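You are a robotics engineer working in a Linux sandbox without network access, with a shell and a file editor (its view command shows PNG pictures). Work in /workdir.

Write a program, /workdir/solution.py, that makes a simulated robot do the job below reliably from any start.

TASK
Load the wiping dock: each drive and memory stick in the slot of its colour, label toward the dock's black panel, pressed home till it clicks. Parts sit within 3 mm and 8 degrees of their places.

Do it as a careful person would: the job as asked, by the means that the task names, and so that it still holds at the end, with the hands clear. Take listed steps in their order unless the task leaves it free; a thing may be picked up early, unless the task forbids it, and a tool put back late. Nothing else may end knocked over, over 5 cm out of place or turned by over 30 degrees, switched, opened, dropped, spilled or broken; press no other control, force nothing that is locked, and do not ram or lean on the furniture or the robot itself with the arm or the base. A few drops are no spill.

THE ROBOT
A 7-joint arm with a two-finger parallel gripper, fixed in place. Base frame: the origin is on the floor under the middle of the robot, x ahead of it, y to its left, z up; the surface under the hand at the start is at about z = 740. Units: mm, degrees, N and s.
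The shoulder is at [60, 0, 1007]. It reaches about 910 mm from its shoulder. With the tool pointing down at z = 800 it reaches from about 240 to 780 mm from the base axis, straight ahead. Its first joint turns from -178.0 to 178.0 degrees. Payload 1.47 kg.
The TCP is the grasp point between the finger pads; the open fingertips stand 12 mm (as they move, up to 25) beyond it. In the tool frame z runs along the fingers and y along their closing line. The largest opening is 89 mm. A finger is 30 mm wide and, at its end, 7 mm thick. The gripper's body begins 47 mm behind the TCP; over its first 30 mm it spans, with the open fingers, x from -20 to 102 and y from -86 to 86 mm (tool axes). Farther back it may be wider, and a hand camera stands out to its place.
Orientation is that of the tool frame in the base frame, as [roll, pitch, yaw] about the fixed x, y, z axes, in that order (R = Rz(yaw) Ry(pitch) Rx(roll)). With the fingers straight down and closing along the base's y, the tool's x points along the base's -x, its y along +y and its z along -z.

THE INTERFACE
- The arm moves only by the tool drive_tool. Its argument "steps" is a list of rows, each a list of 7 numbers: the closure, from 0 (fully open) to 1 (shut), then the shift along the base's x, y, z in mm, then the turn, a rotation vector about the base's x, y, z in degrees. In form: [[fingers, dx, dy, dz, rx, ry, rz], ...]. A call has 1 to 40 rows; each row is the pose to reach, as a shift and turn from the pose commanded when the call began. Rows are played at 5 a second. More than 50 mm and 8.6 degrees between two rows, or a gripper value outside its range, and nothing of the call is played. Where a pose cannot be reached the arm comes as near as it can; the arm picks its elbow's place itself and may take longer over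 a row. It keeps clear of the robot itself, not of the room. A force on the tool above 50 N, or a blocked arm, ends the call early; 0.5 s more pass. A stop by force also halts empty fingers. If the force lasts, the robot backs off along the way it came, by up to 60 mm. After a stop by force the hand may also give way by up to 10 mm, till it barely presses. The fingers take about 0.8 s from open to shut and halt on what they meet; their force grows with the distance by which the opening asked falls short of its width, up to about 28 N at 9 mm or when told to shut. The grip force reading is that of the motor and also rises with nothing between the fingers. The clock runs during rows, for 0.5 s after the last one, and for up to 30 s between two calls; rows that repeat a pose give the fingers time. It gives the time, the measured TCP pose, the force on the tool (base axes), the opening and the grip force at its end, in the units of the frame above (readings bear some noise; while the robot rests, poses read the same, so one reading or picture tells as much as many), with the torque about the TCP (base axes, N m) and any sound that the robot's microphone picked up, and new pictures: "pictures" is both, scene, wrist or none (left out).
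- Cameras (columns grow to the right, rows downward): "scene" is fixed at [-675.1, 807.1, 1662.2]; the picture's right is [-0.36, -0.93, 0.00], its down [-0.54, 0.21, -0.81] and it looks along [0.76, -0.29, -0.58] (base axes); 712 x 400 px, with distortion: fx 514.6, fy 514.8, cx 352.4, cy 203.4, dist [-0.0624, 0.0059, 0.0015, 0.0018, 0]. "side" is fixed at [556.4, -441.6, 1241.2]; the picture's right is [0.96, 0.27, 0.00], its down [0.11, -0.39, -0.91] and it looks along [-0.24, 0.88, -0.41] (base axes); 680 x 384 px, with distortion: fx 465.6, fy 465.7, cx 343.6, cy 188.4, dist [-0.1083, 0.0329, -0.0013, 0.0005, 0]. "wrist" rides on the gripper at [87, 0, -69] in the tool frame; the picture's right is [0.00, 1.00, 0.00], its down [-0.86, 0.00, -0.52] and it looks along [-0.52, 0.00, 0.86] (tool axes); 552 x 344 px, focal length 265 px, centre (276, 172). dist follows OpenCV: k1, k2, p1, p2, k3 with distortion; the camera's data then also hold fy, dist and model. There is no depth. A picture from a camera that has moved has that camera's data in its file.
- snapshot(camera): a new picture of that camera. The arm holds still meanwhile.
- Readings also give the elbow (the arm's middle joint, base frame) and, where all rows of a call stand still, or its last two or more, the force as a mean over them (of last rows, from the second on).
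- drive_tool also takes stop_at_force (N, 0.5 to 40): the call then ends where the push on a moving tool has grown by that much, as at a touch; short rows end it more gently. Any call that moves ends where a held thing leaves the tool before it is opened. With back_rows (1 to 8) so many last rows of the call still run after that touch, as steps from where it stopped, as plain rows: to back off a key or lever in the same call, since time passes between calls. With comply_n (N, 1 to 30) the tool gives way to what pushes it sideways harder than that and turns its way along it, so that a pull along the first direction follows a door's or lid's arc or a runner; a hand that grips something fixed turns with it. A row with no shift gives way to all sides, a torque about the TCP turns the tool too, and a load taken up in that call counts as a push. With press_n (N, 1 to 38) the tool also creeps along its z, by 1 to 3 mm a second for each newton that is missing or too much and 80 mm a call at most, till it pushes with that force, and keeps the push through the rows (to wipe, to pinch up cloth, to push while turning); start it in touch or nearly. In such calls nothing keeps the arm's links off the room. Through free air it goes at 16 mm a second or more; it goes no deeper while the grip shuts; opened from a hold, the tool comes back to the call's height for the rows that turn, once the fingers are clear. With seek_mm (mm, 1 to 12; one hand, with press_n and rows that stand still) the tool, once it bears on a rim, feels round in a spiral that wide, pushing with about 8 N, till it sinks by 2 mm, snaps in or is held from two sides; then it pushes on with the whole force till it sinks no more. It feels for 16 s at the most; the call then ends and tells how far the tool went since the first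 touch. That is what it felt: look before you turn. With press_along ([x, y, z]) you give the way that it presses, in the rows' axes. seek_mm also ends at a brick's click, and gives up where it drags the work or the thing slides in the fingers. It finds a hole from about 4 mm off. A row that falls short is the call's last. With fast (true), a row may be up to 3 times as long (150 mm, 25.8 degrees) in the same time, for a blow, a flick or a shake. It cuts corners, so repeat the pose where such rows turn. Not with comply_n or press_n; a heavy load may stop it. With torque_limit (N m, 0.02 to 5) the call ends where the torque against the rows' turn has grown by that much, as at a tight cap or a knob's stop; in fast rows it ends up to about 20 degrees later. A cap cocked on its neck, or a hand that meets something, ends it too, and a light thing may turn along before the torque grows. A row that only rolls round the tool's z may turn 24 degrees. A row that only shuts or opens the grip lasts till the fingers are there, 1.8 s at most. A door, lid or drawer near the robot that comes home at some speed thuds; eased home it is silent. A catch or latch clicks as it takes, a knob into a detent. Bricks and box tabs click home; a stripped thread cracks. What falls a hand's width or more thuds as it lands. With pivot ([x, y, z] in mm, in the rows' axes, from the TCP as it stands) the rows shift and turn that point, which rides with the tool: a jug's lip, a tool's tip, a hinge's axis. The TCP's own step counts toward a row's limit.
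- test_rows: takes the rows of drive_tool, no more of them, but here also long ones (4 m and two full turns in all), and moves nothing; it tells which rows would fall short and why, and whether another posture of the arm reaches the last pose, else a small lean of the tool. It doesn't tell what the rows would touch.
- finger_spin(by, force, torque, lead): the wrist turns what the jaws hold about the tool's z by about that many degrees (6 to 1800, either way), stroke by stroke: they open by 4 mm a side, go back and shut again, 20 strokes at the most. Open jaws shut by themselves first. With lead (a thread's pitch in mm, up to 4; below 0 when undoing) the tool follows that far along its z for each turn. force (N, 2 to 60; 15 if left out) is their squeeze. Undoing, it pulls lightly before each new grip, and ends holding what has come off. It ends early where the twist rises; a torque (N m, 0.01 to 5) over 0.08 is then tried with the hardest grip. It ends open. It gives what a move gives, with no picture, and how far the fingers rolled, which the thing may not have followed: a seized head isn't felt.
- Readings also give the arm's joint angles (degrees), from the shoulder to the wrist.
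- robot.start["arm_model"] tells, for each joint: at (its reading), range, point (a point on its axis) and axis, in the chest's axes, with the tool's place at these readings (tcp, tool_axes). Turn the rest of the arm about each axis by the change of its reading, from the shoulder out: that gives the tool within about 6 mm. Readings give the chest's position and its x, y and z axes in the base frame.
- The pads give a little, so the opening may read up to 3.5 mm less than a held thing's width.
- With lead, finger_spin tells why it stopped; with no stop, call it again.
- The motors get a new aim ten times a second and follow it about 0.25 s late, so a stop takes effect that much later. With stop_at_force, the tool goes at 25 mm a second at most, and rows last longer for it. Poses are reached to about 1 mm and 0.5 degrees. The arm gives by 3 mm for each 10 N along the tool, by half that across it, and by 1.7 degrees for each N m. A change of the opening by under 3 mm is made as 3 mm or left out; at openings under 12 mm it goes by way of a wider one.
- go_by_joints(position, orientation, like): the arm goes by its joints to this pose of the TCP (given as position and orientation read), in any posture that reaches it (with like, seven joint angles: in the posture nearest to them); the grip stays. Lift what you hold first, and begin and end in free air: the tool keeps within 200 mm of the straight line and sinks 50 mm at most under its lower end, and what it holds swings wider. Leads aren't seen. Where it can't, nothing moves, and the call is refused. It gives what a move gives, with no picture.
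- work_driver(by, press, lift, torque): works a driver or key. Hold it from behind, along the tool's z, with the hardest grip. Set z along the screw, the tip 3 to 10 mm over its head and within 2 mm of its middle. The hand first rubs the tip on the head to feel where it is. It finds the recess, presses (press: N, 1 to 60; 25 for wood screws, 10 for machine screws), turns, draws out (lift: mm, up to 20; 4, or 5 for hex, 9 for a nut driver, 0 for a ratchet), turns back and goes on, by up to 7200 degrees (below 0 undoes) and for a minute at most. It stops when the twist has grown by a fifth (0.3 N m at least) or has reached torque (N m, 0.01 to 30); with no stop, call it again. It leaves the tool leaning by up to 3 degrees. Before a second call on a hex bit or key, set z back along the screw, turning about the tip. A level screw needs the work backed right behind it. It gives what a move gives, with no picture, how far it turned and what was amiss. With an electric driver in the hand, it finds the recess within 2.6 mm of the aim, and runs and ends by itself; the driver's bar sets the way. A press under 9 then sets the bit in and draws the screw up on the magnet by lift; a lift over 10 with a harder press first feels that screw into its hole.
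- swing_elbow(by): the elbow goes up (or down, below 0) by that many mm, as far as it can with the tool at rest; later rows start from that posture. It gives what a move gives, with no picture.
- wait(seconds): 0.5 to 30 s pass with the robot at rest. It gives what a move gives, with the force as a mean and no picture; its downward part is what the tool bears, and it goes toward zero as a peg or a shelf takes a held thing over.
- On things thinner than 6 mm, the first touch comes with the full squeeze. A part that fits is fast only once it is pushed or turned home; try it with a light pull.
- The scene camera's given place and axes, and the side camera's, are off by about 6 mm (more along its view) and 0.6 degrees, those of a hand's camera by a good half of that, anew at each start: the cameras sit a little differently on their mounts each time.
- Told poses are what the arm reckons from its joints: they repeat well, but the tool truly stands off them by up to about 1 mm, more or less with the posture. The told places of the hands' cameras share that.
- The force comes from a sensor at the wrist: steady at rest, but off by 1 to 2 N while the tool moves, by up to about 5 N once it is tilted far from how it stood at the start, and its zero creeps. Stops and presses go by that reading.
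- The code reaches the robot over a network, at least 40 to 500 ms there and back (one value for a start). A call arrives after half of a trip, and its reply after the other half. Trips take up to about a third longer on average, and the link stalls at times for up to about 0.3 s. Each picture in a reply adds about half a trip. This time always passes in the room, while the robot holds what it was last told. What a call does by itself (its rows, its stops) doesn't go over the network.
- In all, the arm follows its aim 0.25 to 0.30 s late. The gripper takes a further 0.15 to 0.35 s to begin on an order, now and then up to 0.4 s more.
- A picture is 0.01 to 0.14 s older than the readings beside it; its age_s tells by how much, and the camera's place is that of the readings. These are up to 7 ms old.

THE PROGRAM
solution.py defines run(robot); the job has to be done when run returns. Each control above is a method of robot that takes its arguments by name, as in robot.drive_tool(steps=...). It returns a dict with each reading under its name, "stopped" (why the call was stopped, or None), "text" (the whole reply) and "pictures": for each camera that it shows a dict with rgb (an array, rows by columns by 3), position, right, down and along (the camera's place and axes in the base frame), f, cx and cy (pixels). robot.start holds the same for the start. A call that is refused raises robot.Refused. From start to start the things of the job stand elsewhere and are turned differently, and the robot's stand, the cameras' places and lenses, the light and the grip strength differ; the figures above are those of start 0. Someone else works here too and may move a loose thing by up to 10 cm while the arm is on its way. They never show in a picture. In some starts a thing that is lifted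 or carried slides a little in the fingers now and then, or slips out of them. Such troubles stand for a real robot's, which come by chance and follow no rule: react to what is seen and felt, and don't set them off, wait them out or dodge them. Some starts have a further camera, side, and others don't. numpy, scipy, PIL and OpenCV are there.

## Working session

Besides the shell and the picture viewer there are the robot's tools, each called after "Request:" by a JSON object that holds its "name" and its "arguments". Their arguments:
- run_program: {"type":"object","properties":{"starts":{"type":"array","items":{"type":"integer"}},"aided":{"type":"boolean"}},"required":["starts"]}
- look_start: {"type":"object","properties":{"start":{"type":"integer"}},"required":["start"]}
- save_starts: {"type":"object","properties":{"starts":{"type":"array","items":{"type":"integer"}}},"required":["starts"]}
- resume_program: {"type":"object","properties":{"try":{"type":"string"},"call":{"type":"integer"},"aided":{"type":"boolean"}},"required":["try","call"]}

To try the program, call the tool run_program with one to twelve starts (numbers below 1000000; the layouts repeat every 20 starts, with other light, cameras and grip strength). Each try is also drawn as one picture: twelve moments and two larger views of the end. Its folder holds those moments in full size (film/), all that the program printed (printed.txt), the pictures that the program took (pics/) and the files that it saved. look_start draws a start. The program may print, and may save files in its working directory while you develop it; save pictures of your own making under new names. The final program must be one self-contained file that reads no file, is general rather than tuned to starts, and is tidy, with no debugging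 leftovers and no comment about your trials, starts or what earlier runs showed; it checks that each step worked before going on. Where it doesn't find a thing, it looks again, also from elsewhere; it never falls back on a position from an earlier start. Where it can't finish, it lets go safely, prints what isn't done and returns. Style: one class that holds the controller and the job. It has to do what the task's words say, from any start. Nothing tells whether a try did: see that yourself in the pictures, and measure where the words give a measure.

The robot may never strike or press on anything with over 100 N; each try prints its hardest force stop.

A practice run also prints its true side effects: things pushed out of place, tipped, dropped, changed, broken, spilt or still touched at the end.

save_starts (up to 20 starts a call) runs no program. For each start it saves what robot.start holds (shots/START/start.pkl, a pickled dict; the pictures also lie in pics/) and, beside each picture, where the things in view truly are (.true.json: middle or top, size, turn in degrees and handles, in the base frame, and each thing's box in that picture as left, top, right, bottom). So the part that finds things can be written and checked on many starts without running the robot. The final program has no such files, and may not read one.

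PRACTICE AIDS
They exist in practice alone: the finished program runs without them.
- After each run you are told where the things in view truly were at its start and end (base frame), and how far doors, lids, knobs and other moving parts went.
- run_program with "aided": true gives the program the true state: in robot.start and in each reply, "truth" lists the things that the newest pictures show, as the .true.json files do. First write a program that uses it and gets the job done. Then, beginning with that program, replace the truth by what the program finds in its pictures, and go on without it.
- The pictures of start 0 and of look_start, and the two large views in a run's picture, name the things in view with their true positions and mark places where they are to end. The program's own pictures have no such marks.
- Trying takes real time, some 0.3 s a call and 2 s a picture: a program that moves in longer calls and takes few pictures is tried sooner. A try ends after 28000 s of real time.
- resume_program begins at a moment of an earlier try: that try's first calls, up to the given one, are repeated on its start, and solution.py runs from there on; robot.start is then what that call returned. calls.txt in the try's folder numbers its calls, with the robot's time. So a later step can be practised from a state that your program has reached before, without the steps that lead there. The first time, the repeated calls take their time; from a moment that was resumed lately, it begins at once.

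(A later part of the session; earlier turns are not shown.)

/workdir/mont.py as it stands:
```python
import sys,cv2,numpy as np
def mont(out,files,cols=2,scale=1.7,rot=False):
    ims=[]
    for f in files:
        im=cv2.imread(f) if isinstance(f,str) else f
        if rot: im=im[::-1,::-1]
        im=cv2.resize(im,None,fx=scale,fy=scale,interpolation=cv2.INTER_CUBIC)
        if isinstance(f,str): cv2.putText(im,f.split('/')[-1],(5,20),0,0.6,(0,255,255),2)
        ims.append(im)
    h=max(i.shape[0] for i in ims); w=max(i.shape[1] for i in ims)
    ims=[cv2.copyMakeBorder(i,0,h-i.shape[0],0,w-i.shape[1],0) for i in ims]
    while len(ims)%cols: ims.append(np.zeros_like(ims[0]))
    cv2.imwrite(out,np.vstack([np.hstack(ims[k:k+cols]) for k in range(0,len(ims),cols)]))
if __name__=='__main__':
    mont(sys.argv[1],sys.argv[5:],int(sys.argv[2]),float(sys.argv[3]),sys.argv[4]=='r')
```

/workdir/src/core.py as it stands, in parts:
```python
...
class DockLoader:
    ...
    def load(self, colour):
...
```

```bash
cd /workdir && cat src/core.py && cat src/dev.py && cat mk.sh
```

```text
# ---------------------------------------------------------------- the arm

LONGEST_STRETCH = 634.0
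STIFFNESS = 1.6
TRAVEL_HEIGHT = 325.0
SURVEYS = ((520, (90, 50, 10)), (570, (-10, 30, 70, 110)), (380, (130, 90, 50, 10, -30)))


class Trouble(Exception):
    """A step did not work."""


def tool_axes(heading, tilt):
    """The tool pointing down, its camera toward heading and its fingertips leaning that way by tilt."""
    return turn("z", heading) @ DOWNWARD @ turn("y", tilt)


def shifted(pose, shift):
    return pose + [*shift, 0, 0]


def hand_pose(top, heading, grip):
    """The hand's pose (x, y, z, heading, tilt) that has a part upright, with its top there, in this grip."""
    return np.array([*(top[:3] + turn("z", heading) @ grip[:3]), heading, grip[3]])


class DockLoader:
    """Drives the arm and loads the dock.  A hand's pose is x, y, z, heading and tilt."""

    def __init__(self, robot):
        self.robot = robot
        self.shoulder = np.array(robot.start["chest position"]) + [60, 0, 0]
        self.table = TABLE
        self.mount, self.white = np.zeros(6), None
        self.dock = None
        self.overview, self.close_views = [], []
        self.held = None
        self.loaded = []
        self.closure = 0.0
        self.clicked = False
        self.pose = np.array([0, 0, 0, self.bearing(robot.start["position"]) - robot.start["joint angles"][6], 0])
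        self.note(robot.start)

    # ------------------------------------------------------------ controller

    def note(self, reply):
        self.axes = Rotation.from_euler("xyz", reply["orientation"], degrees=True).as_matrix()
        heading = np.degrees(np.arctan2(self.axes[0, 1], -self.axes[1, 1]))
        tilt = np.degrees(np.arctan2(self.axes[2, 0], -self.axes[2, 2]))
        self.pose = np.array([*reply["position"], self.pose[3] + wrap(heading - self.pose[3]), tilt])
        self.force, self.torque = np.array(reply["wrist_force"]), np.array(reply["torque"])
        self.opening = reply["opening"]
        self.clicked |= any(line.startswith("heard") and ("snap" in line or "click" in line)
                            for line in reply["text"].splitlines())

    def drive(self, rows, **options):
        """Play rows of shift and turn; tell whether they ran to their end."""
        reply = self.robot.drive_tool(steps=[[self.closure, *map(float, row)] for row in rows], **options)
        self.note(reply)
        if self.held and self.opening < self.held.kind.thick - 5:
            self.held = None
            raise Trouble("it slipped out of the fingers")
        return not reply["stopped"]

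    def bearing(self, place):
        return np.degrees(np.arctan2(place[1] - self.shoulder[1], place[0] - self.shoulder[0]))

    def move(self, *poses, careful=False):
        """Go through these poses, easing in and out; a careful move stops at a light touch."""
        corners = np.array([self.pose, *poses], float)
        for pose in corners[1:]:
            pose[3] = self.bearing(pose) + wrap(pose[3] - self.bearing(pose))
        steps = np.diff(corners, axis=0)
        lengths = np.maximum(np.linalg.norm(steps[:, :3], axis=1) / (6 if careful else 45),
                             np.linalg.norm(steps[:, 3:], axis=1) / 8) + 1e-6
        marks = np.concatenate([[0], np.cumsum(lengths)])
        shares = np.linspace(0, 1, int(np.ceil(marks[-1] * (1 if careful else 1.5))) + 1)[1:]
        if not careful:
            shares = shares ** 2 * (3 - 2 * shares)
        path = np.array([np.interp([*shares * marks[-1], marks[-1]], marks, column) for column in corners.T]).T
        place, axes = self.pose[:3], self.axes
        for first in range(0, len(path), 20):
            piece = path[first:first + 20]
            rows = [[*(pose[:3] - place), *Rotation.from_matrix(tool_axes(*pose[3:]) @ axes.T).as_rotvec(degrees=True)]
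                    for pose in piece]
            options = {"stop_at_force": 10} if careful else {}
            if not self.drive(rows, **options):
                raise Trouble("the hand was stopped on its way")
            place, axes = piece[-1, :3], tool_axes(*piece[-1, 3:])
            self.pose[3] = piece[-1, 3] + wrap(self.pose[3] - piece[-1, 3])

    def stretch(self, pose):
        """How far the arm has to stretch out for a pose."""
        along = tool_axes(*pose[3:])[:, 2]
        wrist = pose[:3] - 247 * along - self.shoulder
        return np.hypot(wrist @ along, np.linalg.norm(np.cross(wrist, along)) - 76)

    def within_reach(self, pose, line=None):
        """The pose, drawn in along a level line (else straight toward the robot) as far as needed."""
        inward = -level(self.bearing(pose))
        if line is not None:
            inward = level(line) * np.sign(level(line) @ inward)
        options = [shifted(pose, inward * distance) for distance in range(0, 400, 2)]
        return next((option for option in options if self.stretch(option) <= LONGEST_STRETCH), pose)

    def way_up(self, pose, line=None):
        """Poses from just above this one up to the travel height."""
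        heights = np.linspace(pose[2], max(pose[2], self.table + TRAVEL_HEIGHT), 7)[1:]
        return [self.within_reach(shifted(pose, UP * (height - pose[2])), line) for height in heights]

    def set_opening(self, opening):
        self.closure = float(np.clip(1 - opening / 89, 0, 1))
        self.drive([[0] * 6] * 3)

    def look(self):
        picture = self.robot.snapshot(camera="wrist")["pictures"]["wrist"]
        return make_view(picture, self.opening, self.mount, self.white)

    def look_from(self, pose):
        self.move(self.within_reach(np.array(pose, float)))
        return self.look()

    def push(self, force, goal):
        """Go down toward goal, giving way sideways, till it clicks or bears this force.

        Returns how far the hand has sunk since it first touched.
        """
        touched = None
        for _ in range(50):
            load = self.force - self.rest
            if touched is None and load[2] > 2:
                touched = self.pose[2]
            if self.clicked or load[2] >= force or self.pose[2] <= goal[2]:
                break
            free = touched is None and np.linalg.norm(load) < 1
            sideways = 0.4 * (goal - self.pose)[:2] if free else 0.3 * load[:2]
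            self.drive([[*sideways, -np.clip((force - load[2]) / STIFFNESS, 1, 3), 0, 0, 0]])
        return 0.0 if touched is None else touched - self.pose[2]

    def ease_off(self):
        """Take the load off the hand."""
        for _ in range(4):
            load = self.force - self.rest
            if load[2] < 3 and np.linalg.norm(load[:2]) < 2:
                return
            self.drive([[*(0.15 * load[:2]), max(load[2] - 2, 0) / STIFFNESS * 0.8, 0, 0, 0]])

    # ------------------------------------------------------------ finding things

    def survey(self, round_):
        """Look over the table from high up."""
        radius, bearings = SURVEYS[round_ % len(SURVEYS)]
        self.overview = [self.look_from([*(self.shoulder + radius * level(bearing))[:2], self.table + 393, bearing, 31])
                         for bearing in bearings]
        self.close_views = []

    def find_dock(self):
        """Find the dock and, on its rims, calibrate the hand's camera."""
        for round_ in range(2 * len(SURVEYS)):
            self.survey(round_)
            height = self.table + DOCK_SIZE[2]
            (pose, score), view = max(((search_dock(view, height), view) for view in self.overview),
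                                      key=lambda item: item[0][1])
            if score > 0.4 and self.calibrate(pose, view):
                return
        raise Trouble("the dock was not found")

    def calibrate(self, pose, first_view):
        self.white = dock_white([first_view], pose)
        bearing = self.bearing(pose)
        near = pose[:3] - 30 * level(bearing)
        views = [self.look_from([*(near + 150 * side * level(bearing + 90) + 265 * UP), bearing, 25])
                 for side in (-1, 1)]
        rough = fit_dock(views, pose, self.mount, reaches=(10, 6, 3))
        if rough.support < 40:
            return False
        views += [self.look_from([*(near + 190 * UP), bearing + swing, 0]) for swing in (110, 35, -35, -110)]
        self.move(self.way_up(self.pose)[-1])
        fit = fit_dock(views, rough.pose, self.mount, calibrate=True, reaches=(8, 5, 3, 2))
        if fit.support < 700:
            return False
        self.dock, self.mount, self.white = fit.pose, fit.mount, dock_white(views, fit.pose)
        self.table = self.dock[2] - DOCK_SIZE[2]
        return True

    def seat(self, colour):
        """The pose of a part that is home in its slot."""
        kind, slot = SLOTS[colour]
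        return np.array([*placed([*slot, kind.height - kind.depth], self.dock), self.dock[3]])

    def hide_loaded(self, view):
        for colour in self.loaded:
            kind = SLOTS[colour][0]
            hide(view, placed(box_corners(kind.width / 2 + 1, kind.thick / 2 + 1, kind.depth - kind.height, 1),
                              self.seat(colour)))

    def without_dock(self, views):
        views = [make_view(*view.source, self.mount, self.white) for view in views]
        for view in views:
            hide(view, placed(box_corners(*DOCK_SIZE[:2] / 2, -1, 0), self.dock))
            self.hide_loaded(view)
        return views

    def facing_away(self, pose):
        """The heading along a part that has the camera on the side away from the robot."""
        return pose[3] + (180 if abs(wrap(pose[3] - self.bearing(pose))) > 90 else 0)

    def guesses(self, colour):
        """Places worth a closer look; sticks are small, so the laptop drives beside them lead the way."""
        guides = [c for c in SLOTS if SLOTS[c][0] is LAPTOP and SLOTS[colour][0] is STICK]
        for round_ in range(len(SURVEYS) + 1):
            if round_:
                self.survey(round_ - 1)
            for views, colours in ((self.close_views, [colour]), (self.overview, guides + [colour])):
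                for guide in colours:
                    found = find_standing(self.without_dock(views), guide, self.table)
                    if found and found.quality > 0.15:
                        yield found.pose

    def locate(self, colour):
        """The pose of a part in its holder, looked at from both sides to tell where its label is."""
        for guess in self.guesses(colour):
            for _ in range(3):
                heading = self.facing_away(guess)
                sides = [guess[:3] - 50 * level(heading) + side * 100 * level(heading + 90) for side in (-1, 1)]
                sides.sort(key=lambda place: np.linalg.norm(place - self.pose[:3]))
                self.close_views = [self.look_from([*place[:2], self.table + 305, heading, 20]) for place in sides]
                views = self.without_dock(self.close_views)
                found = find_standing(views, colour, self.table, guess, 220)
                if not found or found.quality < 0.15:
                    break
                evidence = label_evidence(views, colour, found.pose)
                if np.linalg.norm((found.pose - guess)[:2]) < 25 and abs(evidence) > 0.3:
                    return found.pose + [0, 0, 0, 180 * (evidence < 0)]
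                guess = found.pose
        raise Trouble("it was not found")

    def follow_dock(self, view):
        """Bring the dock's pose up to date from a view; tell whether it is seen where it was."""
        self.hide_loaded(view)
        if self.held:
            kind = self.held.kind
            axes, origin = held_frame(view, self.held.grip)
            hide(view, box_corners(kind.width / 2 + 4, kind.thick / 2 + 1, -kind.height - 4, 0) @ axes.T + origin)
        fit = fit_dock([view], self.dock, self.mount)
        if fit.support < 40:
            return False
        self.dock = fit.pose
        return True

    # ------------------------------------------------------------ the job

    def plan_grip(self, colour, pose):
        """A grip, tilted so that the arm reaches both the part and its slot."""
        kind = SLOTS[colour][0]
        heading = self.facing_away(pose)

        def cost(grip):
            pick = hand_pose(pose[:3] + 35 * UP, heading, grip)
            place = hand_pose(self.seat(colour)[:3] + (kind.depth + 10) * UP, self.dock[3] + heading - pose[3], grip)
            return max(self.stretch(pick), self.stretch(place), LONGEST_STRETCH - 12) + 0.1 * abs(grip[3] - 12)

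        return min((np.array([0, 0, -kind.sink, tilt]) for tilt in range(0, 37, 2)), key=cost)

    def pick(self, colour):
        kind = SLOTS[colour][0]
        self.set_opening(kind.thick + 26)
        pose = self.locate(colour)
        grip = self.plan_grip(colour, pose)
        hover = self.within_reach(hand_pose(pose[:3] + (kind.sink + 45) * UP, self.facing_away(pose), grip), pose[3])
        way = self.way_up(hover, pose[3])[::-1]
        self.move(way[0])
        for stop in (way[:2], way[2:] + [hover]):
            self.move(*stop)
            found = refine_standing(self.without_dock([self.look()]), colour, pose, 3.0)
            if found.share < 0.3:
                raise Trouble("it is no longer where it was")
            pose = found.pose
        heading = self.facing_away(pose)
        target = hand_pose(pose, heading, grip)
        self.move(self.within_reach(shifted(target, (kind.sink + 32) * UP), heading))
        self.move(shifted(target, 20 * UP), target, careful=True)
        self.set_opening(0)
        if not kind.thick - 4 < self.opening < kind.thick + 3:
            self.set_opening(kind.thick + 26)
            raise Trouble("the fingers missed it")
        self.held = Record(colour=colour, kind=kind, grip=grip, source=pose, flip=heading - pose[3])
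        self.look()
        self.move(shifted(self.pose, 35 * UP), careful=True)
        self.move(*self.way_up(self.pose, heading))

    def over_slot(self, height):
        """The hand's pose that has the held part's foot this high over its slot."""
        top = self.seat(self.held.colour)[:3] + (self.held.kind.depth + height) * UP
        return hand_pose(top, self.dock[3] + self.held.flip, self.held.grip)

    def beside_slot(self):
        """A pose just off the slot, where the camera sees the part against the dock's white top."""
        outward = np.sign(SLOTS[self.held.colour][1][1]) * level(self.dock[3] + 90)
        pose = shifted(self.over_slot(25), 26 * outward)
        return pose if self.stretch(pose) <= LONGEST_STRETCH else shifted(pose, -52 * outward)

    def carry(self):
        way = self.way_up(self.beside_slot(), self.dock[3] + 90)[::-1]
        self.move(way[0])
        if not self.follow_dock(self.look()):
            raise Trouble("the dock is no longer where it was")
        self.move(*way[1:], self.beside_slot())

    def enter(self):
        """Get the held part's foot into the mouth of its slot."""
        kind = self.held.kind
        for offset in (0, 3, -3, 6, -6):
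            self.move(self.beside_slot())
            view = self.look()
            self.follow_dock(view)
            self.move(shifted(self.over_slot(25), offset * level(self.dock[3])))
            self.rest, self.clicked = self.force, False
            goal = shifted(self.over_slot(-4.5 if kind is STICK else -9), offset * level(self.dock[3]))
            sunk = self.push(11 if kind is STICK else 6, goal)
            if self.clicked or self.pose[2] <= goal[2] or (kind is STICK and sunk > 3):
                return
            self.look()
            self.ease_off()
            self.move(shifted(self.pose, 15 * UP))
        raise Trouble("it does not go into its slot")

    def press_home(self):
        self.push(33, shifted(self.pose, -(self.held.kind.depth + 3) * UP))
        self.ease_off()
        return self.clicked

    def let_go(self):
        kind, self.held = self.held.kind, None
        self.set_opening(kind.thick + 14)
        self.move(shifted(self.pose, (kind.sink + 35) * UP), careful=True)
        self.look()
        self.move(*self.way_up(self.pose))

    def put_back(self):
        held = self.held
        target = hand_pose(held.source, held.source[3] + held.flip, held.grip)
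        self.move(*self.way_up(self.pose, self.dock[3] + 90))
        self.move(*self.way_up(shifted(target, 40 * UP), held.source[3])[::-1], shifted(target, 40 * UP))
        self.rest, self.clicked = self.force, False
        self.push(8, shifted(target, -5 * UP))
        self.ease_off()
        self.let_go()

    def load(self, colour):
        self.pick(colour)
        self.carry()
        self.enter()
        clicked = self.press_home()
        self.let_go()
        self.loaded.append(colour)
        if not clicked:
            raise Trouble("it did not click")

    def order(self):
        """Small parts first; of a pair, the one whose slot is farther away."""
        colours = list(SLOTS)
        drives = sorted(colours[6:], key=lambda colour: -np.linalg.norm(self.seat(colour)[:2] - self.shoulder[:2]))
        return colours[:6] + drives

    def run(self):
        self.move(shifted(self.pose, UP * max(0, self.table + 380 - self.pose[2])))
        self.move([*self.pose[:3], self.bearing(self.pose), 20])
        self.note(self.robot.swing_elbow(by=200))
        self.set_opening(0)
        self.find_dock()
        for colour in self.order():
            for _ in range(2):
                try:
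                    self.load(colour)
                    break
                except Trouble as trouble:
                    print(f"{colour}: {trouble}")
                    if self.held:
                        self.put_back()
                    self.move(*self.way_up(self.pose))
                    if colour in self.loaded:
                        break


def run(robot):
    DockLoader(robot).run()


# ======== development hooks (not in the final file)
import pickle, sys, time
_LOG=open('log.txt','w'); _SH=[]; _ST=dict(truth=None,job=None,t=0)
np.set_printoptions(linewidth=250,suppress=True,precision=2)
def _log(*a): print(*a,file=_LOG,flush=True)
def _stack():
    f=sys._getframe(2); n=[]
    while f:
        if f.f_code.co_name not in('w','drive','look','look_from','<listcomp>','run','<genexpr>','<module>','load') and f.f_globals is globals(): n.append(f.f_code.co_name)
        f=f.f_back
    return '/'.join(n[::-1])
class _Proxy:
    def __init__(s,r): s.r=r; s.start=r.start; s.Refused=r.Refused; s.n=0
    def __getattr__(s,name):
        def w(**kw):
            o=getattr(s.r,name)(**kw); s.n+=1; j=_ST['job']
            if name=='snapshot':
                _SH.append(dict(tag=_stack(),n=s.n,pic=o['pictures'].get('wrist'),truth=o.get('truth'),opening=j.opening,mount=j.mount,white=j.white,dock=j.dock,held=j.held and dict(colour=j.held.colour,grip=j.held.grip.copy(),flip=j.held.flip),colour=_ST.get('colour'),loaded=list(j.loaded),pose=j.pose.copy()))
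                x=''
                if j.held and o.get('truth'):
                    x=[(t['centre'],t['yaw'],t['tilt'],t['foot_top_z']) for t in o['truth'] if t['name']==j.held.kind.name and np.hypot(*(np.array(t['centre'][:2])-j.pose[:2]))<22]
                _log(s.n,'SNAP',len(_SH)-1,_stack(),x)
            elif 'position' in o:
                ex=[l for l in o['text'].split('\n') if l.split(':')[0] not in ('t','position','orientation','wrist_force','torque','opening','gripper_force','joint angles','elbow','chest position','chest axes',"joints allow a turn about the tool's z of",'mean force')]
                _log(s.n,o['t'],_stack(),len(kw.get('steps',[])),o['position'],o['orientation'],'F',o['wrist_force'],'T',o['torque'],'op',o['opening'],o['gripper_force'],o['stopped'] or '',ex or ''); _ST['t']=o['t']
            return o
        return w
def _short(r):
    if isinstance(r,Record): return {k:(np.round(v,2) if isinstance(v,(float,np.ndarray)) else v) for k,v in vars(r).items()}
    return r
def _trace(name):
    f=globals()[name]
    def w(*a,**k):
        t=time.time(); r=f(*a,**k); _log('   >',name,[x for x in a if isinstance(x,str)],_short(r),'%.1fs'%(time.time()-t)); return r
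    globals()[name]=w
for _n in ('search_dock','fit_dock','find_standing','label_evidence','fit_held','find_lying'):
    if _n in globals(): _trace(_n)
_load=DockLoader.load
def _load2(s,c,*a):
    _ST['colour']=c; _log('=====',c)
    try: return _load(s,c,*a)
    except Trouble as e: _log('TROUBLE',c,e); raise
DockLoader.load=_load2
_Trouble_init=Trouble.__init__
def run(robot):
    j=_ST['job']=DockLoader(_Proxy(robot))
    if 'DEV_SETUP' in globals(): DEV_SETUP(j)
    try: j.run()
    finally:
        pickle.dump(_SH,open('shots.pkl','wb')); print('t',_ST['t'],'calls',j.robot.n)
#!/bin/sh
cd /workdir
if [ "$1" = final ]; then cat src/vision.py src/core.py > solution.py; else cat src/vision.py src/core.py src/dev.py $1 > solution.py; fi
python -m py_compile solution.py
```

```bash
cd /workdir && cat lg.sh sh.py held.py slips.py && ls runs runs/007_start3 && sed -n 1,75p runs/007_start3/log.txt | cut -c1-230
```

```text
#!/bin/sh
# lg.sh run start from to
awk -v a=$3 -v b=$4 '$1+0==$1 {n=$1} n>=a && n<=b' runs/$1_start$2/log.txt | sed 's/_load2\///; s/np.float64//g; s/array//g; s/, / /g; s/\.0\b//g' | cut -c1-${5:-190}
import sys,pickle,time,glob; sys.path.insert(0,'src')
from vision import *
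from mont import mont
np.set_printoptions(linewidth=200,suppress=True,precision=2)
TC=['red','blue','green','orange','yellow','purple','pink','teal']
def shots(run,start): return pickle.load(open(f'runs/{run:03d}_start{start}/shots.pkl','rb'))
def bgr(s): return np.ascontiguousarray(s['pic']['rgb'][:,:,::-1])
def view(s): return make_view(s['pic'],s['opening'],s['mount'],s['white'])
from sh import *
from multiprocessing import Pool
def truth_of(s):
    k=SLOTS[s['held']['colour']][0]
    T=[t for t in (s['truth'] or []) if t['name']==k.name and np.hypot(*(np.array(t['centre'][:2])-s['pose'][:2]))<25 and abs(t['centre'][2]-s['pose'][2])<110]
    return T[0] if T else None
def test(a):
    name,s=a; c=s['held']['colour']; k=SLOTS[c][0]; v=view(s); t=truth_of(s); g0=s['held'].get('taken',s['held']['grip'])
    f=fit_held(v,c,g0); ax,o=held_frame(v,f.grip); cen=o-ax[:,2]*k.height/2
    e=(cen-t['centre'])@ax if t else np.zeros(3); tl=np.degrees(np.arccos(ax[2,2]))
    im=cv2.resize(bgr(s)[60:344,196:356],None,fx=3,fy=3,interpolation=cv2.INTER_CUBIC)
    for p in f.pixels.reshape(-1,2): cv2.circle(im,tuple(((p-[196,60]+.5)*3).astype(int)),1,(0,255,255),-1)
    cv2.putText(im,name,(5,25),0,0.9,(0,0,255),2)
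    return Record(name=name,c=c,k=k.name,tag=s['tag'].split('/')[-1],d=f.grip-g0,t0=g0[3],e=e,et=tl-(t['tilt'] if t else 0),tt=t and t['tilt'],f=f,im=im)
def show(r): print(r.name,r.c,r.tag,'d',r.d.round(1),'t0',r.t0,'err',r.e.round(1),'tilt %s %+.1f'%(r.tt,r.et),'sc %.2f b %.2f'%(r.f.score,r.f.bias))
if __name__=='__main__':
    J=[]
    for run in sys.argv[1:]:
      for d in sorted(glob.glob(f'runs/{run}_start*')):
        S=pickle.load(open(d+'/shots.pkl','rb'))
        for i,s in enumerate(S):
            if s['held'] and s['tag'].split('/')[-1]!='pick' and S[i-1]['tag'].split('/')[-1]!='enter' and truth_of(s) and not '007_start2' in d: J.append((d[5:8]+'/'+d.split('start')[1]+'/'+str(i),s))
    t=time.time(); R=Pool(8).map(test,J); print(len(R),time.time()-t)
    bad=[r for r in R if abs(r.e[0])>2 or abs(r.e[2])>3 or abs(r.et)>2]
    for k in (STICK,LAPTOP,DESKTOP):
      for tag in sorted({r.tag for r in R}):
        G=[r for r in R if r.k==k.name and r.tag==tag and not any(r is b for b in bad)]
        if G: print(k.name,tag,len(G),'err',np.mean([r.e for r in G],0),np.std([r.e for r in G],0),'d',np.median([r.d for r in G],0),'sd tilt %.2f'%np.std([r.et for r in G]),'sc %.2f b %.2f'%(min(r.f.score for r in G),np.mean([r.f.bias for r in G])),np.mean([r.f.misses for r in G],0).round(1))
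    for r in bad[:24]: show(r)
    print('bad',len(bad))
    big=[r for r in R if abs(r.d[2])>10 or abs(r.d[3])>6]
    mont('pics/a.png',[r.im for r in (bad+big)[:12]],6,0.6)
from held import *
for run in sys.argv[1:]:
  for d in sorted(glob.glob(f'runs/{run}_start*'),key=lambda d:int(d.split('start')[1])):
    S=pickle.load(open(d+'/shots.pkl','rb')); out=[]; cur=None
    for i,s in enumerate(S):
        if not s['held']: continue
        t=truth_of(s); k=SLOTS[s['held']['colour']][0]; tag=s['tag'].split('/')[-1]
        if tag=='pick': cur=[s['held']['colour'][:3]+':']; out.append(cur); z0=s['pose'][2]-t['centre'][2] if t else 0
        elif len(cur)<3 and t:
            sl=s['pose'][2]-t['centre'][2]-z0; dx=(np.array(t['centre'][:2])-s['pose'][:2])@level(s['pose'][3])[:2]
            cur.append('%.0f'%sl+('/%d,%.0f'%(t['tilt'],dx) if t['tilt']>1 or abs(dx)>2 else ''))
    print(d.split('/')[1],*[' '.join(c) for c in out],sep=' | ')
runs:
002_start3
003_start0
004_start0
004_start1
004_start13
004_start16
004_start17
004_start2
004_start3
004_start4
004_start5
004_start9
005_start0
006_start0
006_start1
007_start2
007_start3
007_start4
007_start5
007_start6
007_start7

runs/007_start3:
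calls.txt
film
film.png
log.txt
pics
printed.txt
shots.pkl
solution.py
1 4.6 move 20 [410.1, -12.1, 1075.2] [-179.9, 0.0, 104.8] F [0.1, 0.1, 0.1] T [0.0, 0.02, 0.01] op 88.8 0.2  
2 9.2 move 20 [410.4, -12.1, 1099.0] [180.0, -0.2, -47.2] F [-0.1, 0.2, 0.1] T [-0.04, -0.01, 0.01] op 88.8 0.1  
3 13.8 move 20 [410.1, -12.5, 1117.8] [-179.8, -0.1, -166.2] F [0.0, 0.2, 0.2] T [-0.03, 0.01, 0.01] op 88.8 0.0  
4 16.3 move 9 [410.2, -11.8, 1119.7] [179.8, 0.1, -179.9] F [0.1, 0.1, 0.0] T [0.0, 0.01, 0.01] op 88.8 0.1  
5 20.9 move 20 [410.6, -12.2, 1119.6] [-179.8, -12.7, -67.4] F [0.4, 0.4, -0.2] T [-0.05, 0.06, -0.02] op 88.8 0.1  
6 24.5 move 15 [410.2, -11.7, 1119.6] [-180.0, -20.0, -2.0] F [0.1, 0.1, 0.2] T [-0.01, 0.02, 0.0] op 88.8 0.0  
7 25.6  0 [410.1, -11.8, 1119.5] [-180.0, -20.0, -2.0] F [0.3, 0.1, 0.1] T [-0.03, 0.05, 0.0] op 88.8 0.1  ['out of reach, approached as far as the arm can: row 1']
8 28.0 set_opening 3 [410.1, -11.8, 1119.5] [-180.0, -20.0, -2.1] F [0.1, 0.3, 0.1] T [-0.06, 0.01, -0.02] op 0.0 19.6  
9 32.6 find_dock/survey/move 20 [67.6, 508.0, 1133.0] [179.9, -30.7, 88.2] F [0.4, -0.3, -0.1] T [0.06, 0.05, 0.03] op 0.0 19.9  
10 33.8 find_dock/survey/move 3 [59.7, 519.4, 1133.1] [-179.5, -31.0, 89.8] F [0.2, -0.2, 0.0] T [0.03, 0.02, 0.02] op 0.0 20.3  
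11 SNAP 0 find_dock/survey 
12 37.2 find_dock/survey/move 13 [394.9, 398.2, 1133.6] [179.9, -30.9, 50.2] F [0.3, 0.2, -0.3] T [0.0, 0.02, 0.01] op 0.0 19.6  
13 SNAP 1 find_dock/survey 
14 40.7 find_dock/survey/move 13 [571.8, 90.2, 1133.1] [179.9, -31.3, 10.3] F [0.1, 0.1, 0.2] T [-0.02, 0.03, 0.0] op 0.0 20.1  
15 SNAP 2 find_dock/survey 
   > search_dock [] (array([405.18, 496.95, 802.  , -30.  ]), 0.740452229976654) 2.0s
   > search_dock [] (array([398.2, 496.5, 802. , -30. ]), 0.7847826480865479) 2.2s
   > search_dock [] (array([394.13, 497.52, 802.  , -24.  ]), 0.26085150241851807) 2.2s
16 50.3 find_dock/calibrate/move 12 [504.9, 388.5, 1066.7] [179.9, -25.0, 55.5] F [0.0, -0.1, 0.2] T [0.0, 0.01, 0.01] op 0.0 20.5  
17 SNAP 3 find_dock/calibrate 
18 53.3 find_dock/calibrate/move 11 [257.1, 555.7, 1067.2] [179.9, -25.0, 55.8] F [0.4, 0.0, -0.2] T [0.01, 0.04, 0.02] op 0.0 20.2  
19 SNAP 4 find_dock/calibrate 
   > fit_dock [] {'pose': array([400.24, 496.61, 802.  , -30.23]), 'mount': array([0., 0., 0., 0., 0., 0.]), 'support': 573} 0.4s
20 58.5 find_dock/calibrate/move 20 [379.1, 472.9, 994.0] [179.9, -0.4, 163.0] F [0.2, 0.3, -0.3] T [-0.05, 0.02, 0.01] op 0.0 20.2  
21 59.8 find_dock/calibrate/move 3 [381.7, 471.2, 991.7] [179.9, 0.1, 165.6] F [-0.1, 0.2, -0.2] T [-0.03, -0.02, 0.01] op 0.0 19.8  
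22 SNAP 5 find_dock/calibrate 
23 63.8 find_dock/calibrate/move 16 [381.7, 471.7, 992.5] [-179.7, 0.1, 90.7] F [0.0, 0.2, 0.0] T [-0.04, 0.0, 0.01] op 0.0 19.7  
24 SNAP 6 find_dock/calibrate 
25 67.5 find_dock/calibrate/move 15 [380.5, 472.6, 991.4] [179.7, -0.1, 20.9] F [-0.3, 0.0, -0.1] T [0.0, -0.04, 0.0] op 0.0 20.2  
26 SNAP 7 find_dock/calibrate 
27 71.5 find_dock/calibrate/move 16 [381.4, 471.0, 992.6] [-179.8, -0.2, -54.3] F [0.0, 0.2, -0.2] T [-0.03, 0.0, 0.0] op 0.0 19.5  
28 SNAP 8 find_dock/calibrate 
29 73.1 find_dock/calibrate/move 4 [381.5, 470.9, 1065.1] [179.9, 0.0, -54.3] F [0.0, 0.2, 0.1] T [-0.03, 0.01, 0.0] op 0.0 20.0  
   > fit_dock [] {'pose': array([401.34, 499.96, 801.66, -30.17]), 'mount': array([ 0.2 , -2.39,  1.96,  0.18, -0.17, -0.07]), 'support': 1692} 0.7s
===== purple
30 75.6 _load2/pick/set_opening 3 [381.5, 470.9, 1064.8] [179.8, 0.0, -54.3] F [0.2, 0.1, -0.1] T [-0.01, 0.03, 0.0] op 34.0 0.0  
   > find_standing ['purple'] None 0.0s
   > find_standing ['orange'] {'pose': array([-346.25,  674.03,  849.66,   90.  ]), 'share': np.float64(0.0), 'fill': np.float64(1.0), 'quality': np.float64(0.0)} 1.1s
   > find_standing ['green'] {'pose': array([590.87, 331.94, 849.66,  33.  ]), 'share': np.float64(0.95), 'fill': np.float64(0.68), 'quality': np.float64(0.64)} 0.3s
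31 81.2 _load2/pick/locate/move 18 [495.1, 388.2, 1044.7] [180.0, -20.2, 32.9] F [0.1, 0.2, 0.2] T [-0.04, 0.01, 0.01] op 34.0 0.0  
32 SNAP 9 _load2/pick/locate 
33 83.6 _load2/pick/locate/move 8 [602.8, 221.1, 1044.9] [-179.6, -19.8, 32.8] F [0.3, 0.2, -0.1] T [-0.02, 0.04, 0.01] op 34.0 0.0  
34 SNAP 10 _load2/pick/locate 
   > find_standing ['purple'] {'pose': array([507.23, 295.6 , 813.66,  33.81]), 'share': np.float64(0.57), 'fill': np.float64(0.66), 'quality': np.float64(0.37)} 0.1s
   > label_evidence ['purple'] 1.2170344242235513 0.0s
35 85.3 _load2/pick/locate/move 4 [521.2, 185.2, 1043.9] [179.6, -19.9, 34.1] F [0.2, 0.1, 0.0] T [-0.02, 0.02, 0.01] op 34.0 0.0  
36 SNAP 11 _load2/pick/locate 
37 87.7 _load2/pick/locate/move 8 [409.8, 350.9, 1044.9] [-179.7, -19.9, 33.9] F [-0.1, -0.2, 0.1] T [0.02, 0.0, 0.01] op 34.0 0.0  
38 SNAP 12 _load2/pick/locate 
   > find_standing ['purple'] {'pose': array([507.81, 295.25, 813.66,  31.23]), 'share': np.float64(0.58), 'fill': np.float64(0.57), 'quality': np.float64(0.33)} 0.2s
   > label_evidence ['purple'] 1.4272945824493766 0.0s
39 89.7 _load2/pick/move 5 [508.2, 295.0, 1065.0] [180.0, -12.2, 31.4] F [-0.4, 0.1, -0.2] T [-0.02, -0.06, -0.01] op 34.0 0.0  
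40 90.9 _load2/pick/move 3 [508.1, 295.3, 1029.7] [179.8, -11.9, 31.1] F [0.0, 0.2, 0.0] T [-0.03, 0.01, 0.0] op 34.0 0.1  
41 SNAP 13 _load2/pick 
42 93.1 _load2/pick/move 7 [507.4, 294.5, 858.8] [-179.8, -12.1, 31.1] F [-0.1, -0.1, 0.1] T [0.02, -0.01, 0.01] op 34.0 0.1  
43 SNAP 14 _load2/pick 
44 94.3 _load2/pick/move 2 [507.5, 295.7, 845.8] [179.8, -11.9, 34.8] F [0.2, -0.1, 0.1] T [0.0, 0.04, 0.01] op 34.0 0.1  
45 96.6 _load2/pick/move 8 [507.2, 295.6, 809.2] [-179.8, -12.2, 34.7] F [0.3, 0.3, -0.1] T [-0.04, 0.03, 0.0] op 34.0 0.1  
46 98.4 _load2/pick/set_opening 3 [507.0, 295.4, 810.6] [-179.8, -12.2, 34.7] F [0.3, -0.1, 0.0] T [0.01, 0.03, 0.02] op 9.2 28.2  
47 SNAP 15 _load2/pick [([508.0, 296.0, 786.0], 35.0, 0, [758.0, 814.0])]
48 100.8 _load2/pick/move 7 [507.3, 295.6, 845.1] [179.8, -11.9, 34.8] F [0.3, -0.2, -0.4] T [0.02, 0.04, 0.01] op 9.2 28.1  
49 103.2 _load2/pick/move 9 [506.8, 295.2, 1064.8] [-179.8, -12.2, 34.7] F [0.2, 0.0, 0.0] T [-0.01, 0.04, 0.0] op 9.2 28.0  
50 106.7 _load2/carry/move 14 [521.4, 454.1, 1065.0] [179.9, -11.9, -30.3] F [0.5, 0.3, -0.2] T [-0.04, 0.07, -0.01] op 8.8 28.0  
51 SNAP 16 _load2/carry [([522.0, 454.0, 1040.0], -30.0, 0, [1012.0, 1068.0])]
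   > fit_dock [] {'pose': array([401.63, 500.14, 801.66, -30.3 ]), 'mount': array([ 0.2 , -2.39,  1.96,  0.18, -0.17, -0.07]), 'support': 115} 0.2s
52 109.2 _load2/carry/move 8 [539.5, 484.3, 878.5] [179.9, -11.9, -30.2] F [0.6, 0.2, -0.2] T [-0.04, 0.1, -0.01] op 8.8 27.9  
53 110.2 _load2/enter/move 2 [539.5, 484.3, 878.4] [179.9, -11.8, -30.2] F [0.7, 0.4, -0.3] T [-0.06, 0.09, -0.01] op 8.8 27.4  
54 SNAP 17 _load2/enter [([540.0, 484.0, 854.0], -30.0, 0, [826.0, 882.0])]
   > fit_dock [] {'pose': array([401.24, 500.19, 801.66, -30.22]), 'mount': array([ 0.2 , -2.39,  1.96,  0.18, -0.17, -0.07]), 'support': 77} 0.2s
55 111.6 _load2/enter/move 2 [526.4, 461.7, 879.0] [-179.9, -12.3, -30.3] F [0.3, 0.1, -0.3] T [-0.02, 0.05, 0.0] op 8.8 27.9  
56 112.4 _load2/enter/push 1 [526.6, 462.1, 876.0] [-179.9, -12.3, -30.3] F [0.1, 0.1, 0.0] T [-0.02, 0.01, 0.01] op 8.8 27.8  
57 113.2 _load2/enter/push 1 [526.5, 462.2, 873.2] [-179.9, -12.3, -30.3] F [0.4, 0.1, 0.0] T [-0.01, 0.07, 0.0] op 8.8 27.6  
58 114.1 _load2/enter/push 1 [526.3, 462.4, 869.9] [-179.9, -12.3, -30.3] F [0.2, 0.1, 0.2] T [-0.02, 0.04, 0.0] op 8.8 28.0  
59 114.9 _load2/enter/push 1 [526.4, 462.3, 866.6] [-180.0, -12.3, -30.3] F [0.1, -0.1, 0.1] T [0.03, 0.03, 0.01] op 8.8 27.9  
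60 115.7 _load2/enter/push 1 [525.2, 462.6, 863.6] [-180.0, -12.3, -30.2] F [0.3, 0.0, 0.2] T [0.01, 0.06, 0.01] op 8.8 27.7  
```

```bash
cd /workdir && python slips.py 006 007 2>&1 | tail -70
```

```text
006_start0 | pur: 0 0 | yel: 0 -0 | tea: 0 -0 | pin: 2 3 | pin: 4 4 | ora: -0 0 | gre: 0 0
006_start1 | yel: 3 4 | yel: 0 0 | tea: 0 -0 | pin: 2 3 | ora: 0 -0 | gre: 0 0
007_start2 | pur: 0 -0 | yel: 1 1 | tea: -1 0 | tea: 1 2 | pin: -0 -0 | ora: -0 -0
007_start3 | pur: 0 -0 | yel: -0 -0 | tea: 0 0 | pin: 22 23 | ora: 7/2,1 7/2,1 | gre: -0 0 | red: 1 1 | blu: 11/2,1 | blu: 1/12,10
007_start4 | pur: 2 2 | yel: 3 2 | tea: -0 0 | pin: 2 3 | ora: 34 34 | ora: -0 0 | gre: 0 -0 | blu: 0 0 | red: 1 | red: 0
007_start5 | pur: 0 0 | yel: -0 0 | tea: 0 -0 | pin: 2 5 | ora: 0 -0 | gre: -0 0 | red: 1 1 | blu: 1 | blu: 1
007_start6 | pur: -0 -0 | yel: -1 0 | tea: -0 -0 | pin: 0/0,-2 0/0,-2 | ora: -0/0,-2 -0 | gre: -0 0 | red: 0 1 | blu: 0 | blu: 1
007_start7 | pur: -0 -1 | yel: 0 -0 | tea: 0 0 | pin: -0 -0 | ora: 7/2,-0 13/4,1 | ora: 4/16,9 4/16,9 | gre: 36 36/3,-1 | red: 0 1 | blu: 1 | blu: 20
```

```bash
cd /workdir && head -c 600 runs/007_start2/calls.txt; echo; grep -n "out of reach\|=====\|TROUBLE" runs/007_start2/log.txt | cut -c1-250 | head -40; python - <<'E'
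import pickle
s=pickle.load(open('shots/2/start.pkl','rb'))
for j in s['arm_model'].get('joints',[]): print(j)
print({k:v for k,v in s['arm_model'].items() if k!='joints'})
E
```

```text
1 1.8 s drive_tool
2 6.7 s drive_tool
3 8.0 s drive_tool
4 9.3 s swing_elbow
5 11.7 s drive_tool
6 13.8 s drive_tool
7 14.1 s snapshot
8 17.8 s drive_tool
9 18.2 s snapshot
10 21.9 s drive_tool
11 22.2 s snapshot
12 31.4 s drive_tool
13 31.7 s snapshot
14 35.1 s drive_tool
15 35.4 s snapshot
16 40.9 s drive_tool
17 42.4 s drive_tool
18 42.7 s snapshot
19 46.9 s drive_tool
20 47.3 s snapshot
21 51.3 s drive_tool
22 51.6 s snapshot
23 55.9 s drive_tool
24 56.1 s snapshot
25 58.0 s drive_tool
26 60.9 s drive_tool
27 67.0 s drive_tool
28 68.3 s drive_tool
29 68.6 s snapshot
30 71.2 s drive_tool
31
4:4 9.3  0 [199.3, 489.9, 1119.8] [179.9, -19.8, 74.4] F [0.7, 0.2, 0.3] T [-0.04, 0.09, 0.02] op 88.8 0.1  ['out of reach, approached as far as the arm can: row 1']
31:===== purple
92:===== yellow
143:===== teal
253:TROUBLE teal it does not go into its slot
278:===== teal
328:===== pink
379:===== orange
400:352 523.9 _load2/carry/move 20 [363.6, 411.3, 1064.8] [180.0, -12.0, -45.3] F [-0.5, 0.9, -0.8] T [-0.12, -0.07, 0.0] op 9.6 27.7  ['out of reach, approached as far as the arm can: row 18 (row 18: joint 1 at its end (1 is at the shoulder); short 
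401:353 524.9 _load2/carry/move 5 [362.7, 411.9, 1064.9] [-179.9, -12.0, -45.8] F [-0.2, 0.6, -0.8] T [-0.08, -0.02, 0.0] op 9.6 27.9  ['out of reach, approached as far as the arm can: row 1 (row 1: joint 1 at its end (1 is at the shoulder); short by
404:355 526.7 _load2/carry/move 11 [361.9, 411.7, 1065.3] [-179.6, -11.6, -46.8] F [0.0, 0.7, -1.0] T [-0.11, 0.0, 0.0] op 9.6 28.3  ['out of reach, approached as far as the arm can: row 1 (row 1: joint 1 at its end (1 is at the shoulder); short by 3
405:356 527.8 _load2/enter/move 7 [360.6, 412.7, 1060.0] [-179.6, -11.6, -47.8] F [-0.4, 0.7, -0.6] T [-0.09, -0.04, 0.01] op 9.6 27.6  ['out of reach, approached as far as the arm can: row 1 (row 1: joint 1 at its end (1 is at the shoulder); short b
408:358 529.4 _load2/enter/move 7 [359.9, 413.1, 1056.9] [-179.6, -11.6, -48.6] F [-0.4, 0.7, -0.8] T [-0.09, -0.03, 0.01] op 9.6 27.9  ['out of reach, approached as far as the arm can: row 1 (row 1: joint 1 at its end (1 is at the shoulder); short b
409:359 530.5 _load2/enter/push 1 [359.0, 414.3, 1056.9] [-179.6, -11.6, -48.5] F [-0.2, 0.3, -0.9] T [-0.04, -0.03, 0.01] op 9.6 27.8  ['out of reach, approached as far as the arm can: row 1 (row 1: joint 1 at its end (1 is at the shoulder); short b
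410:360 531.6 _load2/enter/push 1 [358.2, 414.3, 1056.3] [-179.6, -11.6, -48.5] F [-0.3, 0.5, -0.8] T [-0.06, -0.05, 0.01] op 9.6 27.7  ['out of reach, approached as far as the arm can: row 1 (row 1: joint 1 at its end (1 is at the shoulder); short b
411:361 532.7 _load2/enter/push 1 [357.7, 415.2, 1055.9] [-179.3, -11.2, -48.6] F [-0.4, 0.5, -0.9] T [-0.07, -0.05, 0.0] op 9.6 28.0  ['out of reach, approached as far as the arm can: row 1 (row 1: joint 1 at its end (1 is at the shoulder); short by
412:362 533.8 _load2/enter/push 1 [356.1, 415.4, 1056.6] [-179.3, -11.2, -48.5] F [-0.3, 0.5, -0.8] T [-0.07, -0.04, 0.0] op 9.6 28.7  ['out of reach, approached as far as the arm can: row 1 (row 1: joint 1 at its end (1 is at the shoulder); short by
413:363 534.9 _load2/enter/push 1 [356.6, 416.1, 1056.2] [-179.3, -11.2, -48.6] F [-0.4, 0.5, -0.8] T [-0.07, -0.06, 0.01] op 9.6 27.9  ['out of reach, approached as far as the arm can: row 1 (row 1: joint 1 at its end (1 is at the shoulder); short b
414:364 535.9 _load2/enter/push 1 [355.6, 416.8, 1056.0] [-179.3, -11.2, -48.6] F [-0.4, 0.4, -0.8] T [-0.06, -0.04, 0.0] op 9.6 27.5  ['out of reach, approached as far as the arm can: row 1 (row 1: joint 1 at its end (1 is at the shoulder); short by
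415:365 537.0 _load2/enter/push 1 [354.5, 417.6, 1055.6] [-179.3, -11.2, -48.6] F [-0.3, 0.4, -0.7] T [-0.05, -0.03, 0.0] op 9.6 27.4  ['out of reach, approached as far as the arm can: row 1 (row 1: joint 1 at its end (1 is at the shoulder); short by
416:366 538.1 _load2/enter/push 1 [354.1, 417.7, 1056.1] [-178.6, -11.0, -48.8] F [-0.5, 0.6, -1.0] T [-0.08, -0.05, 0.01] op 9.6 27.7  ['out of reach, approached as far as the arm can: row 1 (row 1: joint 1 at its end (1 is at the shoulder); short b
417:367 539.3 _load2/enter/push 1 [353.5, 418.7, 1055.8] [-178.6, -11.1, -48.7] F [-0.3, 0.5, -0.8] T [-0.07, -0.04, 0.0] op 9.6 28.1  ['out of reach, approached as far as the arm can: row 1 (row 1: joint 1 at its end (1 is at the shoulder); short by
418:368 540.4 _load2/enter/push 1 [353.1, 419.5, 1056.1] [-178.6, -11.0, -48.9] F [-0.7, 0.7, -0.9] T [-0.11, -0.09, 0.01] op 9.6 27.9  ['out of reach, approached as far as the arm can: row 1 (row 1: joint 1 at its end (1 is at the shoulder); short b
419:369 541.5 _load2/enter/push 1 [352.3, 420.1, 1056.0] [-178.6, -11.0, -49.2] F [-0.5, 0.5, -0.9] T [-0.08, -0.07, 0.01] op 9.6 27.6  ['out of reach, approached as far as the arm can: row 1 (row 1: joint 1 at its end (1 is at the shoulder); short b
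420:370 542.6 _load2/enter/push 1 [352.3, 420.3, 1056.3] [-178.5, -11.0, -49.2] F [0.1, 0.5, -0.6] T [-0.07, 0.02, 0.0] op 9.6 27.8  ['out of reach, approached as far as the arm can: row 1 (row 1: joint 1 at its end (1 is at the shoulder); short by 1
421:371 543.7 _load2/enter/push 1 [350.7, 421.1, 1055.7] [-178.6, -11.0, -49.2] F [-0.6, 0.6, -0.9] T [-0.08, -0.08, 0.01] op 9.6 27.5  ['out of reach, approached as far as the arm can: row 1 (row 1: joint 1 at its end (1 is at the shoulder); short b
422:372 544.7 _load2/enter/push 1 [350.8, 421.1, 1055.5] [-178.3, -10.6, -49.2] F [-0.5, 0.4, -0.9] T [-0.06, -0.07, 0.01] op 9.6 27.4  ['out of reach, approached as far as the arm can: row 1 (row 1: joint 1 at its end (1 is at the shoulder); short b
423:373 545.8 _load2/enter/push 1 [347.9, 423.5, 1055.3] [-178.2, -10.6, -49.3] F [-0.2, 0.4, -0.9] T [-0.06, -0.02, 0.0] op 9.6 28.3  ['out of reach, approached as far as the arm can: row 1 (row 1: joint 1 at its end (1 is at the shoulder); short by
424:374 546.8 _load2/enter/push 1 [346.6, 423.2, 1054.9] [-178.3, -10.6, -49.3] F [-0.3, 0.5, -0.8] T [-0.07, -0.04, 0.0] op 9.6 28.1  ['out of reach, approached as far as the arm can: row 1 (row 1: joint 1 at its end (1 is at the shoulder); short by
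425:375 547.9 _load2/enter/push 1 [346.7, 424.3, 1054.6] [-178.2, -10.6, -49.3] F [-0.2, 0.6, -0.8] T [-0.08, -0.03, 0.0] op 9.6 27.3  ['out of reach, approached as far as the arm can: row 1 (row 1: joint 1 at its end (1 is at the shoulder); short by
426:376 549.0 _load2/enter/push 1 [345.8, 424.1, 1054.3] [-178.3, -10.6, -49.3] F [-0.2, 0.5, -0.8] T [-0.06, -0.02, 0.0] op 9.6 27.8  ['out of reach, approached as far as the arm can: row 1 (row 1: joint 1 at its end (1 is at the shoulder); short by
427:377 550.1 _load2/enter/push 1 [345.6, 425.2, 1054.1] [-178.2, -10.6, -49.3] F [-0.4, 0.5, -0.8] T [-0.07, -0.05, 0.0] op 9.6 28.0  ['out of reach, approached as far as the arm can: row 1 (row 1: joint 1 at its end (1 is at the shoulder); short by
428:378 551.1 _load2/enter/push 1 [344.4, 425.3, 1053.8] [-178.0, -10.2, -49.3] F [-0.5, 0.4, -0.9] T [-0.07, -0.08, 0.01] op 9.6 27.7  ['out of reach, approached as far as the arm can: row 1 (row 1: joint 1 at its end (1 is at the shoulder); short b
429:379 552.2 _load2/enter/push 1 [344.6, 425.5, 1053.9] [-178.0, -10.2, -49.3] F [-0.4, 0.4, -0.9] T [-0.07, -0.05, 0.01] op 9.6 27.7  ['out of reach, approached as far as the arm can: row 1 (row 1: joint 1 at its end (1 is at the shoulder); short b
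430:380 553.3 _load2/enter/push 1 [343.5, 426.4, 1053.5] [-178.0, -10.2, -49.3] F [-0.2, 0.6, -0.7] T [-0.08, -0.02, 0.0] op 9.6 27.7  ['out of reach, approached as far as the arm can: row 1 (row 1: joint 1 at its end (1 is at the shoulder); short by
431:381 554.3 _load2/enter/push 1 [343.1, 427.5, 1054.5] [-177.6, -10.4, -49.4] F [-0.2, 0.6, -0.8] T [-0.09, -0.03, -0.01] op 9.6 28.3  ['out of reach, approached as far as the arm can: row 1 (row 1: joint 1 at its end (1 is at the shoulder); short 
432:382 555.4 _load2/enter/push 1 [343.1, 428.0, 1054.4] [-177.3, -10.0, -49.9] F [-0.3, 0.5, -0.8] T [-0.07, -0.03, 0.0] op 9.6 27.7  ['out of reach, approached as far as the arm can: row 1 (row 1: joint 1 at its end (1 is at the shoulder); short by
433:383 556.5 _load2/enter/push 1 [343.3, 429.1, 1054.3] [-177.3, -10.0, -50.0] F [-0.3, 0.7, -0.9] T [-0.1, -0.04, -0.01] op 9.6 27.8  ['out of reach, approached as far as the arm can: row 1 (row 1: joint 1 at its end (1 is at the shoulder); short b
434:384 557.5 _load2/enter/push 1 [342.2, 430.0, 1055.2] [-177.3, -10.0, -49.9] F [-0.2, 0.6, -0.9] T [-0.08, -0.02, -0.01] op 9.6 28.2  ['out of reach, approached as far as the arm can: row 1 (row 1: joint 1 at its end (1 is at the shoulder); short 
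435:385 558.5 _load2/enter/push 1 [341.7, 430.8, 1054.9] [-177.0, -9.6, -50.0] F [-0.1, 0.5, -0.8] T [-0.07, 0.0, -0.01] op 9.6 27.8  ['out of reach, approached as far as the arm can: row 1 (row 1: joint 1 at its end (1 is at the shoulder); short by 
{'at': [73.77, 6.19, 0.35, 101.85, 0.0, 71.96, -105.87], 'range': [[-175.0, 175.0], [-116.0, 118.0], [-175.0, 175.0], [-3.0, 181.0], [-175.0, 175.0], [-95.0, 178.0], [-175.0, 175.0]], 'point': [[60.0, 0.0, 0.0], [60.0, 0.0, 0.0], [68.8, 30.3, 291.3], [83.1, 80.5, 285.6], [178.8, 416.8, 253.2], [178.8, 416.8, 253.2], [199.6, 490.0, 156.2]], 'axis': [[0.0, 0.0, 1.0], [-0.9601, 0.2795, 0.0], [0.0301, 0.1035, 0.9942], [-0.9618, 0.2737, 0.0007], [0.2601, 0.9146, -0.3097], [-0.9618, 0.2737, 0.0006], [-0.0006, 0.0002, -1.0]], 'slides': [False, False, False, False, False, False, False], 'tcp': [199.5, 490.0, 6.4], 'tool_axes': [[-1.0, 0.0003, 0.0006], [0.0002, 1.0, 0.0002], [-0.0006, 0.0002, -1.0]]}
```

```bash
cd /workdir && ls shots shots/2 shots/2/pics; python - <<'E'
import json,glob,numpy as np
for k in range(20):
    f=sorted(glob.glob(f'shots/{k}/pics/*scene*.true.json'))
    T=json.load(open(f[0]))
    T=T if isinstance(T,list) else T.get('things',T)
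    if k==2:
        for t in T: print({a:b for a,b in t.items() if a!='box'})
E
```

```text
shots:
0
1
10
11
12
13
14
15
16
17
18
19
2
3
4
5
6
7
8
9

shots/2:
pics
start.pkl

shots/2/pics:
000_scene.json
000_scene.png
000_scene.true.json
000_side.json
000_side.png
000_side.true.json
000_wrist.json
000_wrist.png
000_wrist.true.json
{'name': 'wiping dock', 'centre': [348.0, 471.0, 771.0], 'size': [320.0, 140.0, 62.0], 'yaw': -72.0, 'tilt': 0, 'foot_top_z': [740.0, 802.0]}
{'name': 'desktop drive', 'centre': [137.0, 718.0, 823.0], 'size': [102.0, 26.0, 147.0], 'yaw': 43.0, 'tilt': 0, 'foot_top_z': [750.0, 897.0]}
{'name': 'desktop drive', 'centre': [185.0, 667.0, 823.0], 'size': [102.0, 26.0, 147.0], 'yaw': -137.0, 'tilt': 0, 'foot_top_z': [750.0, 897.0]}
{'name': 'laptop drive', 'centre': [570.0, 318.0, 800.0], 'size': [70.0, 10.0, 100.0], 'yaw': -124.0, 'tilt': 0, 'foot_top_z': [750.0, 850.0]}
{'name': 'laptop drive', 'centre': [620.0, 284.0, 800.0], 'size': [70.0, 10.0, 100.0], 'yaw': 56.0, 'tilt': 0, 'foot_top_z': [750.0, 850.0]}
{'name': 'memory stick', 'centre': [582.0, 202.0, 786.0], 'size': [19.0, 9.0, 56.0], 'yaw': -124.0, 'tilt': 0, 'foot_top_z': [758.0, 814.0]}
{'name': 'memory stick', 'centre': [507.0, 252.0, 786.0], 'size': [19.0, 9.0, 56.0], 'yaw': 56.0, 'tilt': 0, 'foot_top_z': [758.0, 814.0]}
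{'name': 'memory stick', 'centre': [619.0, 176.0, 786.0], 'size': [19.0, 9.0, 56.0], 'yaw': 56.0, 'tilt': 0, 'foot_top_z': [758.0, 814.0]}
{'name': 'memory stick', 'centre': [544.0, 227.0, 786.0], 'size': [19.0, 9.0, 56.0], 'yaw': -124.0, 'tilt': 0, 'foot_top_z': [758.0, 814.0]}
{'name': 'drive holder', 'centre': [161.0, 693.0, 755.0], 'size': [130.0, 130.0, 30.0], 'yaw': -47.0, 'tilt': 0, 'foot_top_z': [740.0, 770.0]}
{'name': 'dock leaflet', 'centre': [375.0, 800.0, 873.0], 'size': [420.0, 193.0, 265.0], 'yaw': -45.0, 'tilt': 0, 'foot_top_z': [740.0, 1005.0]}
```

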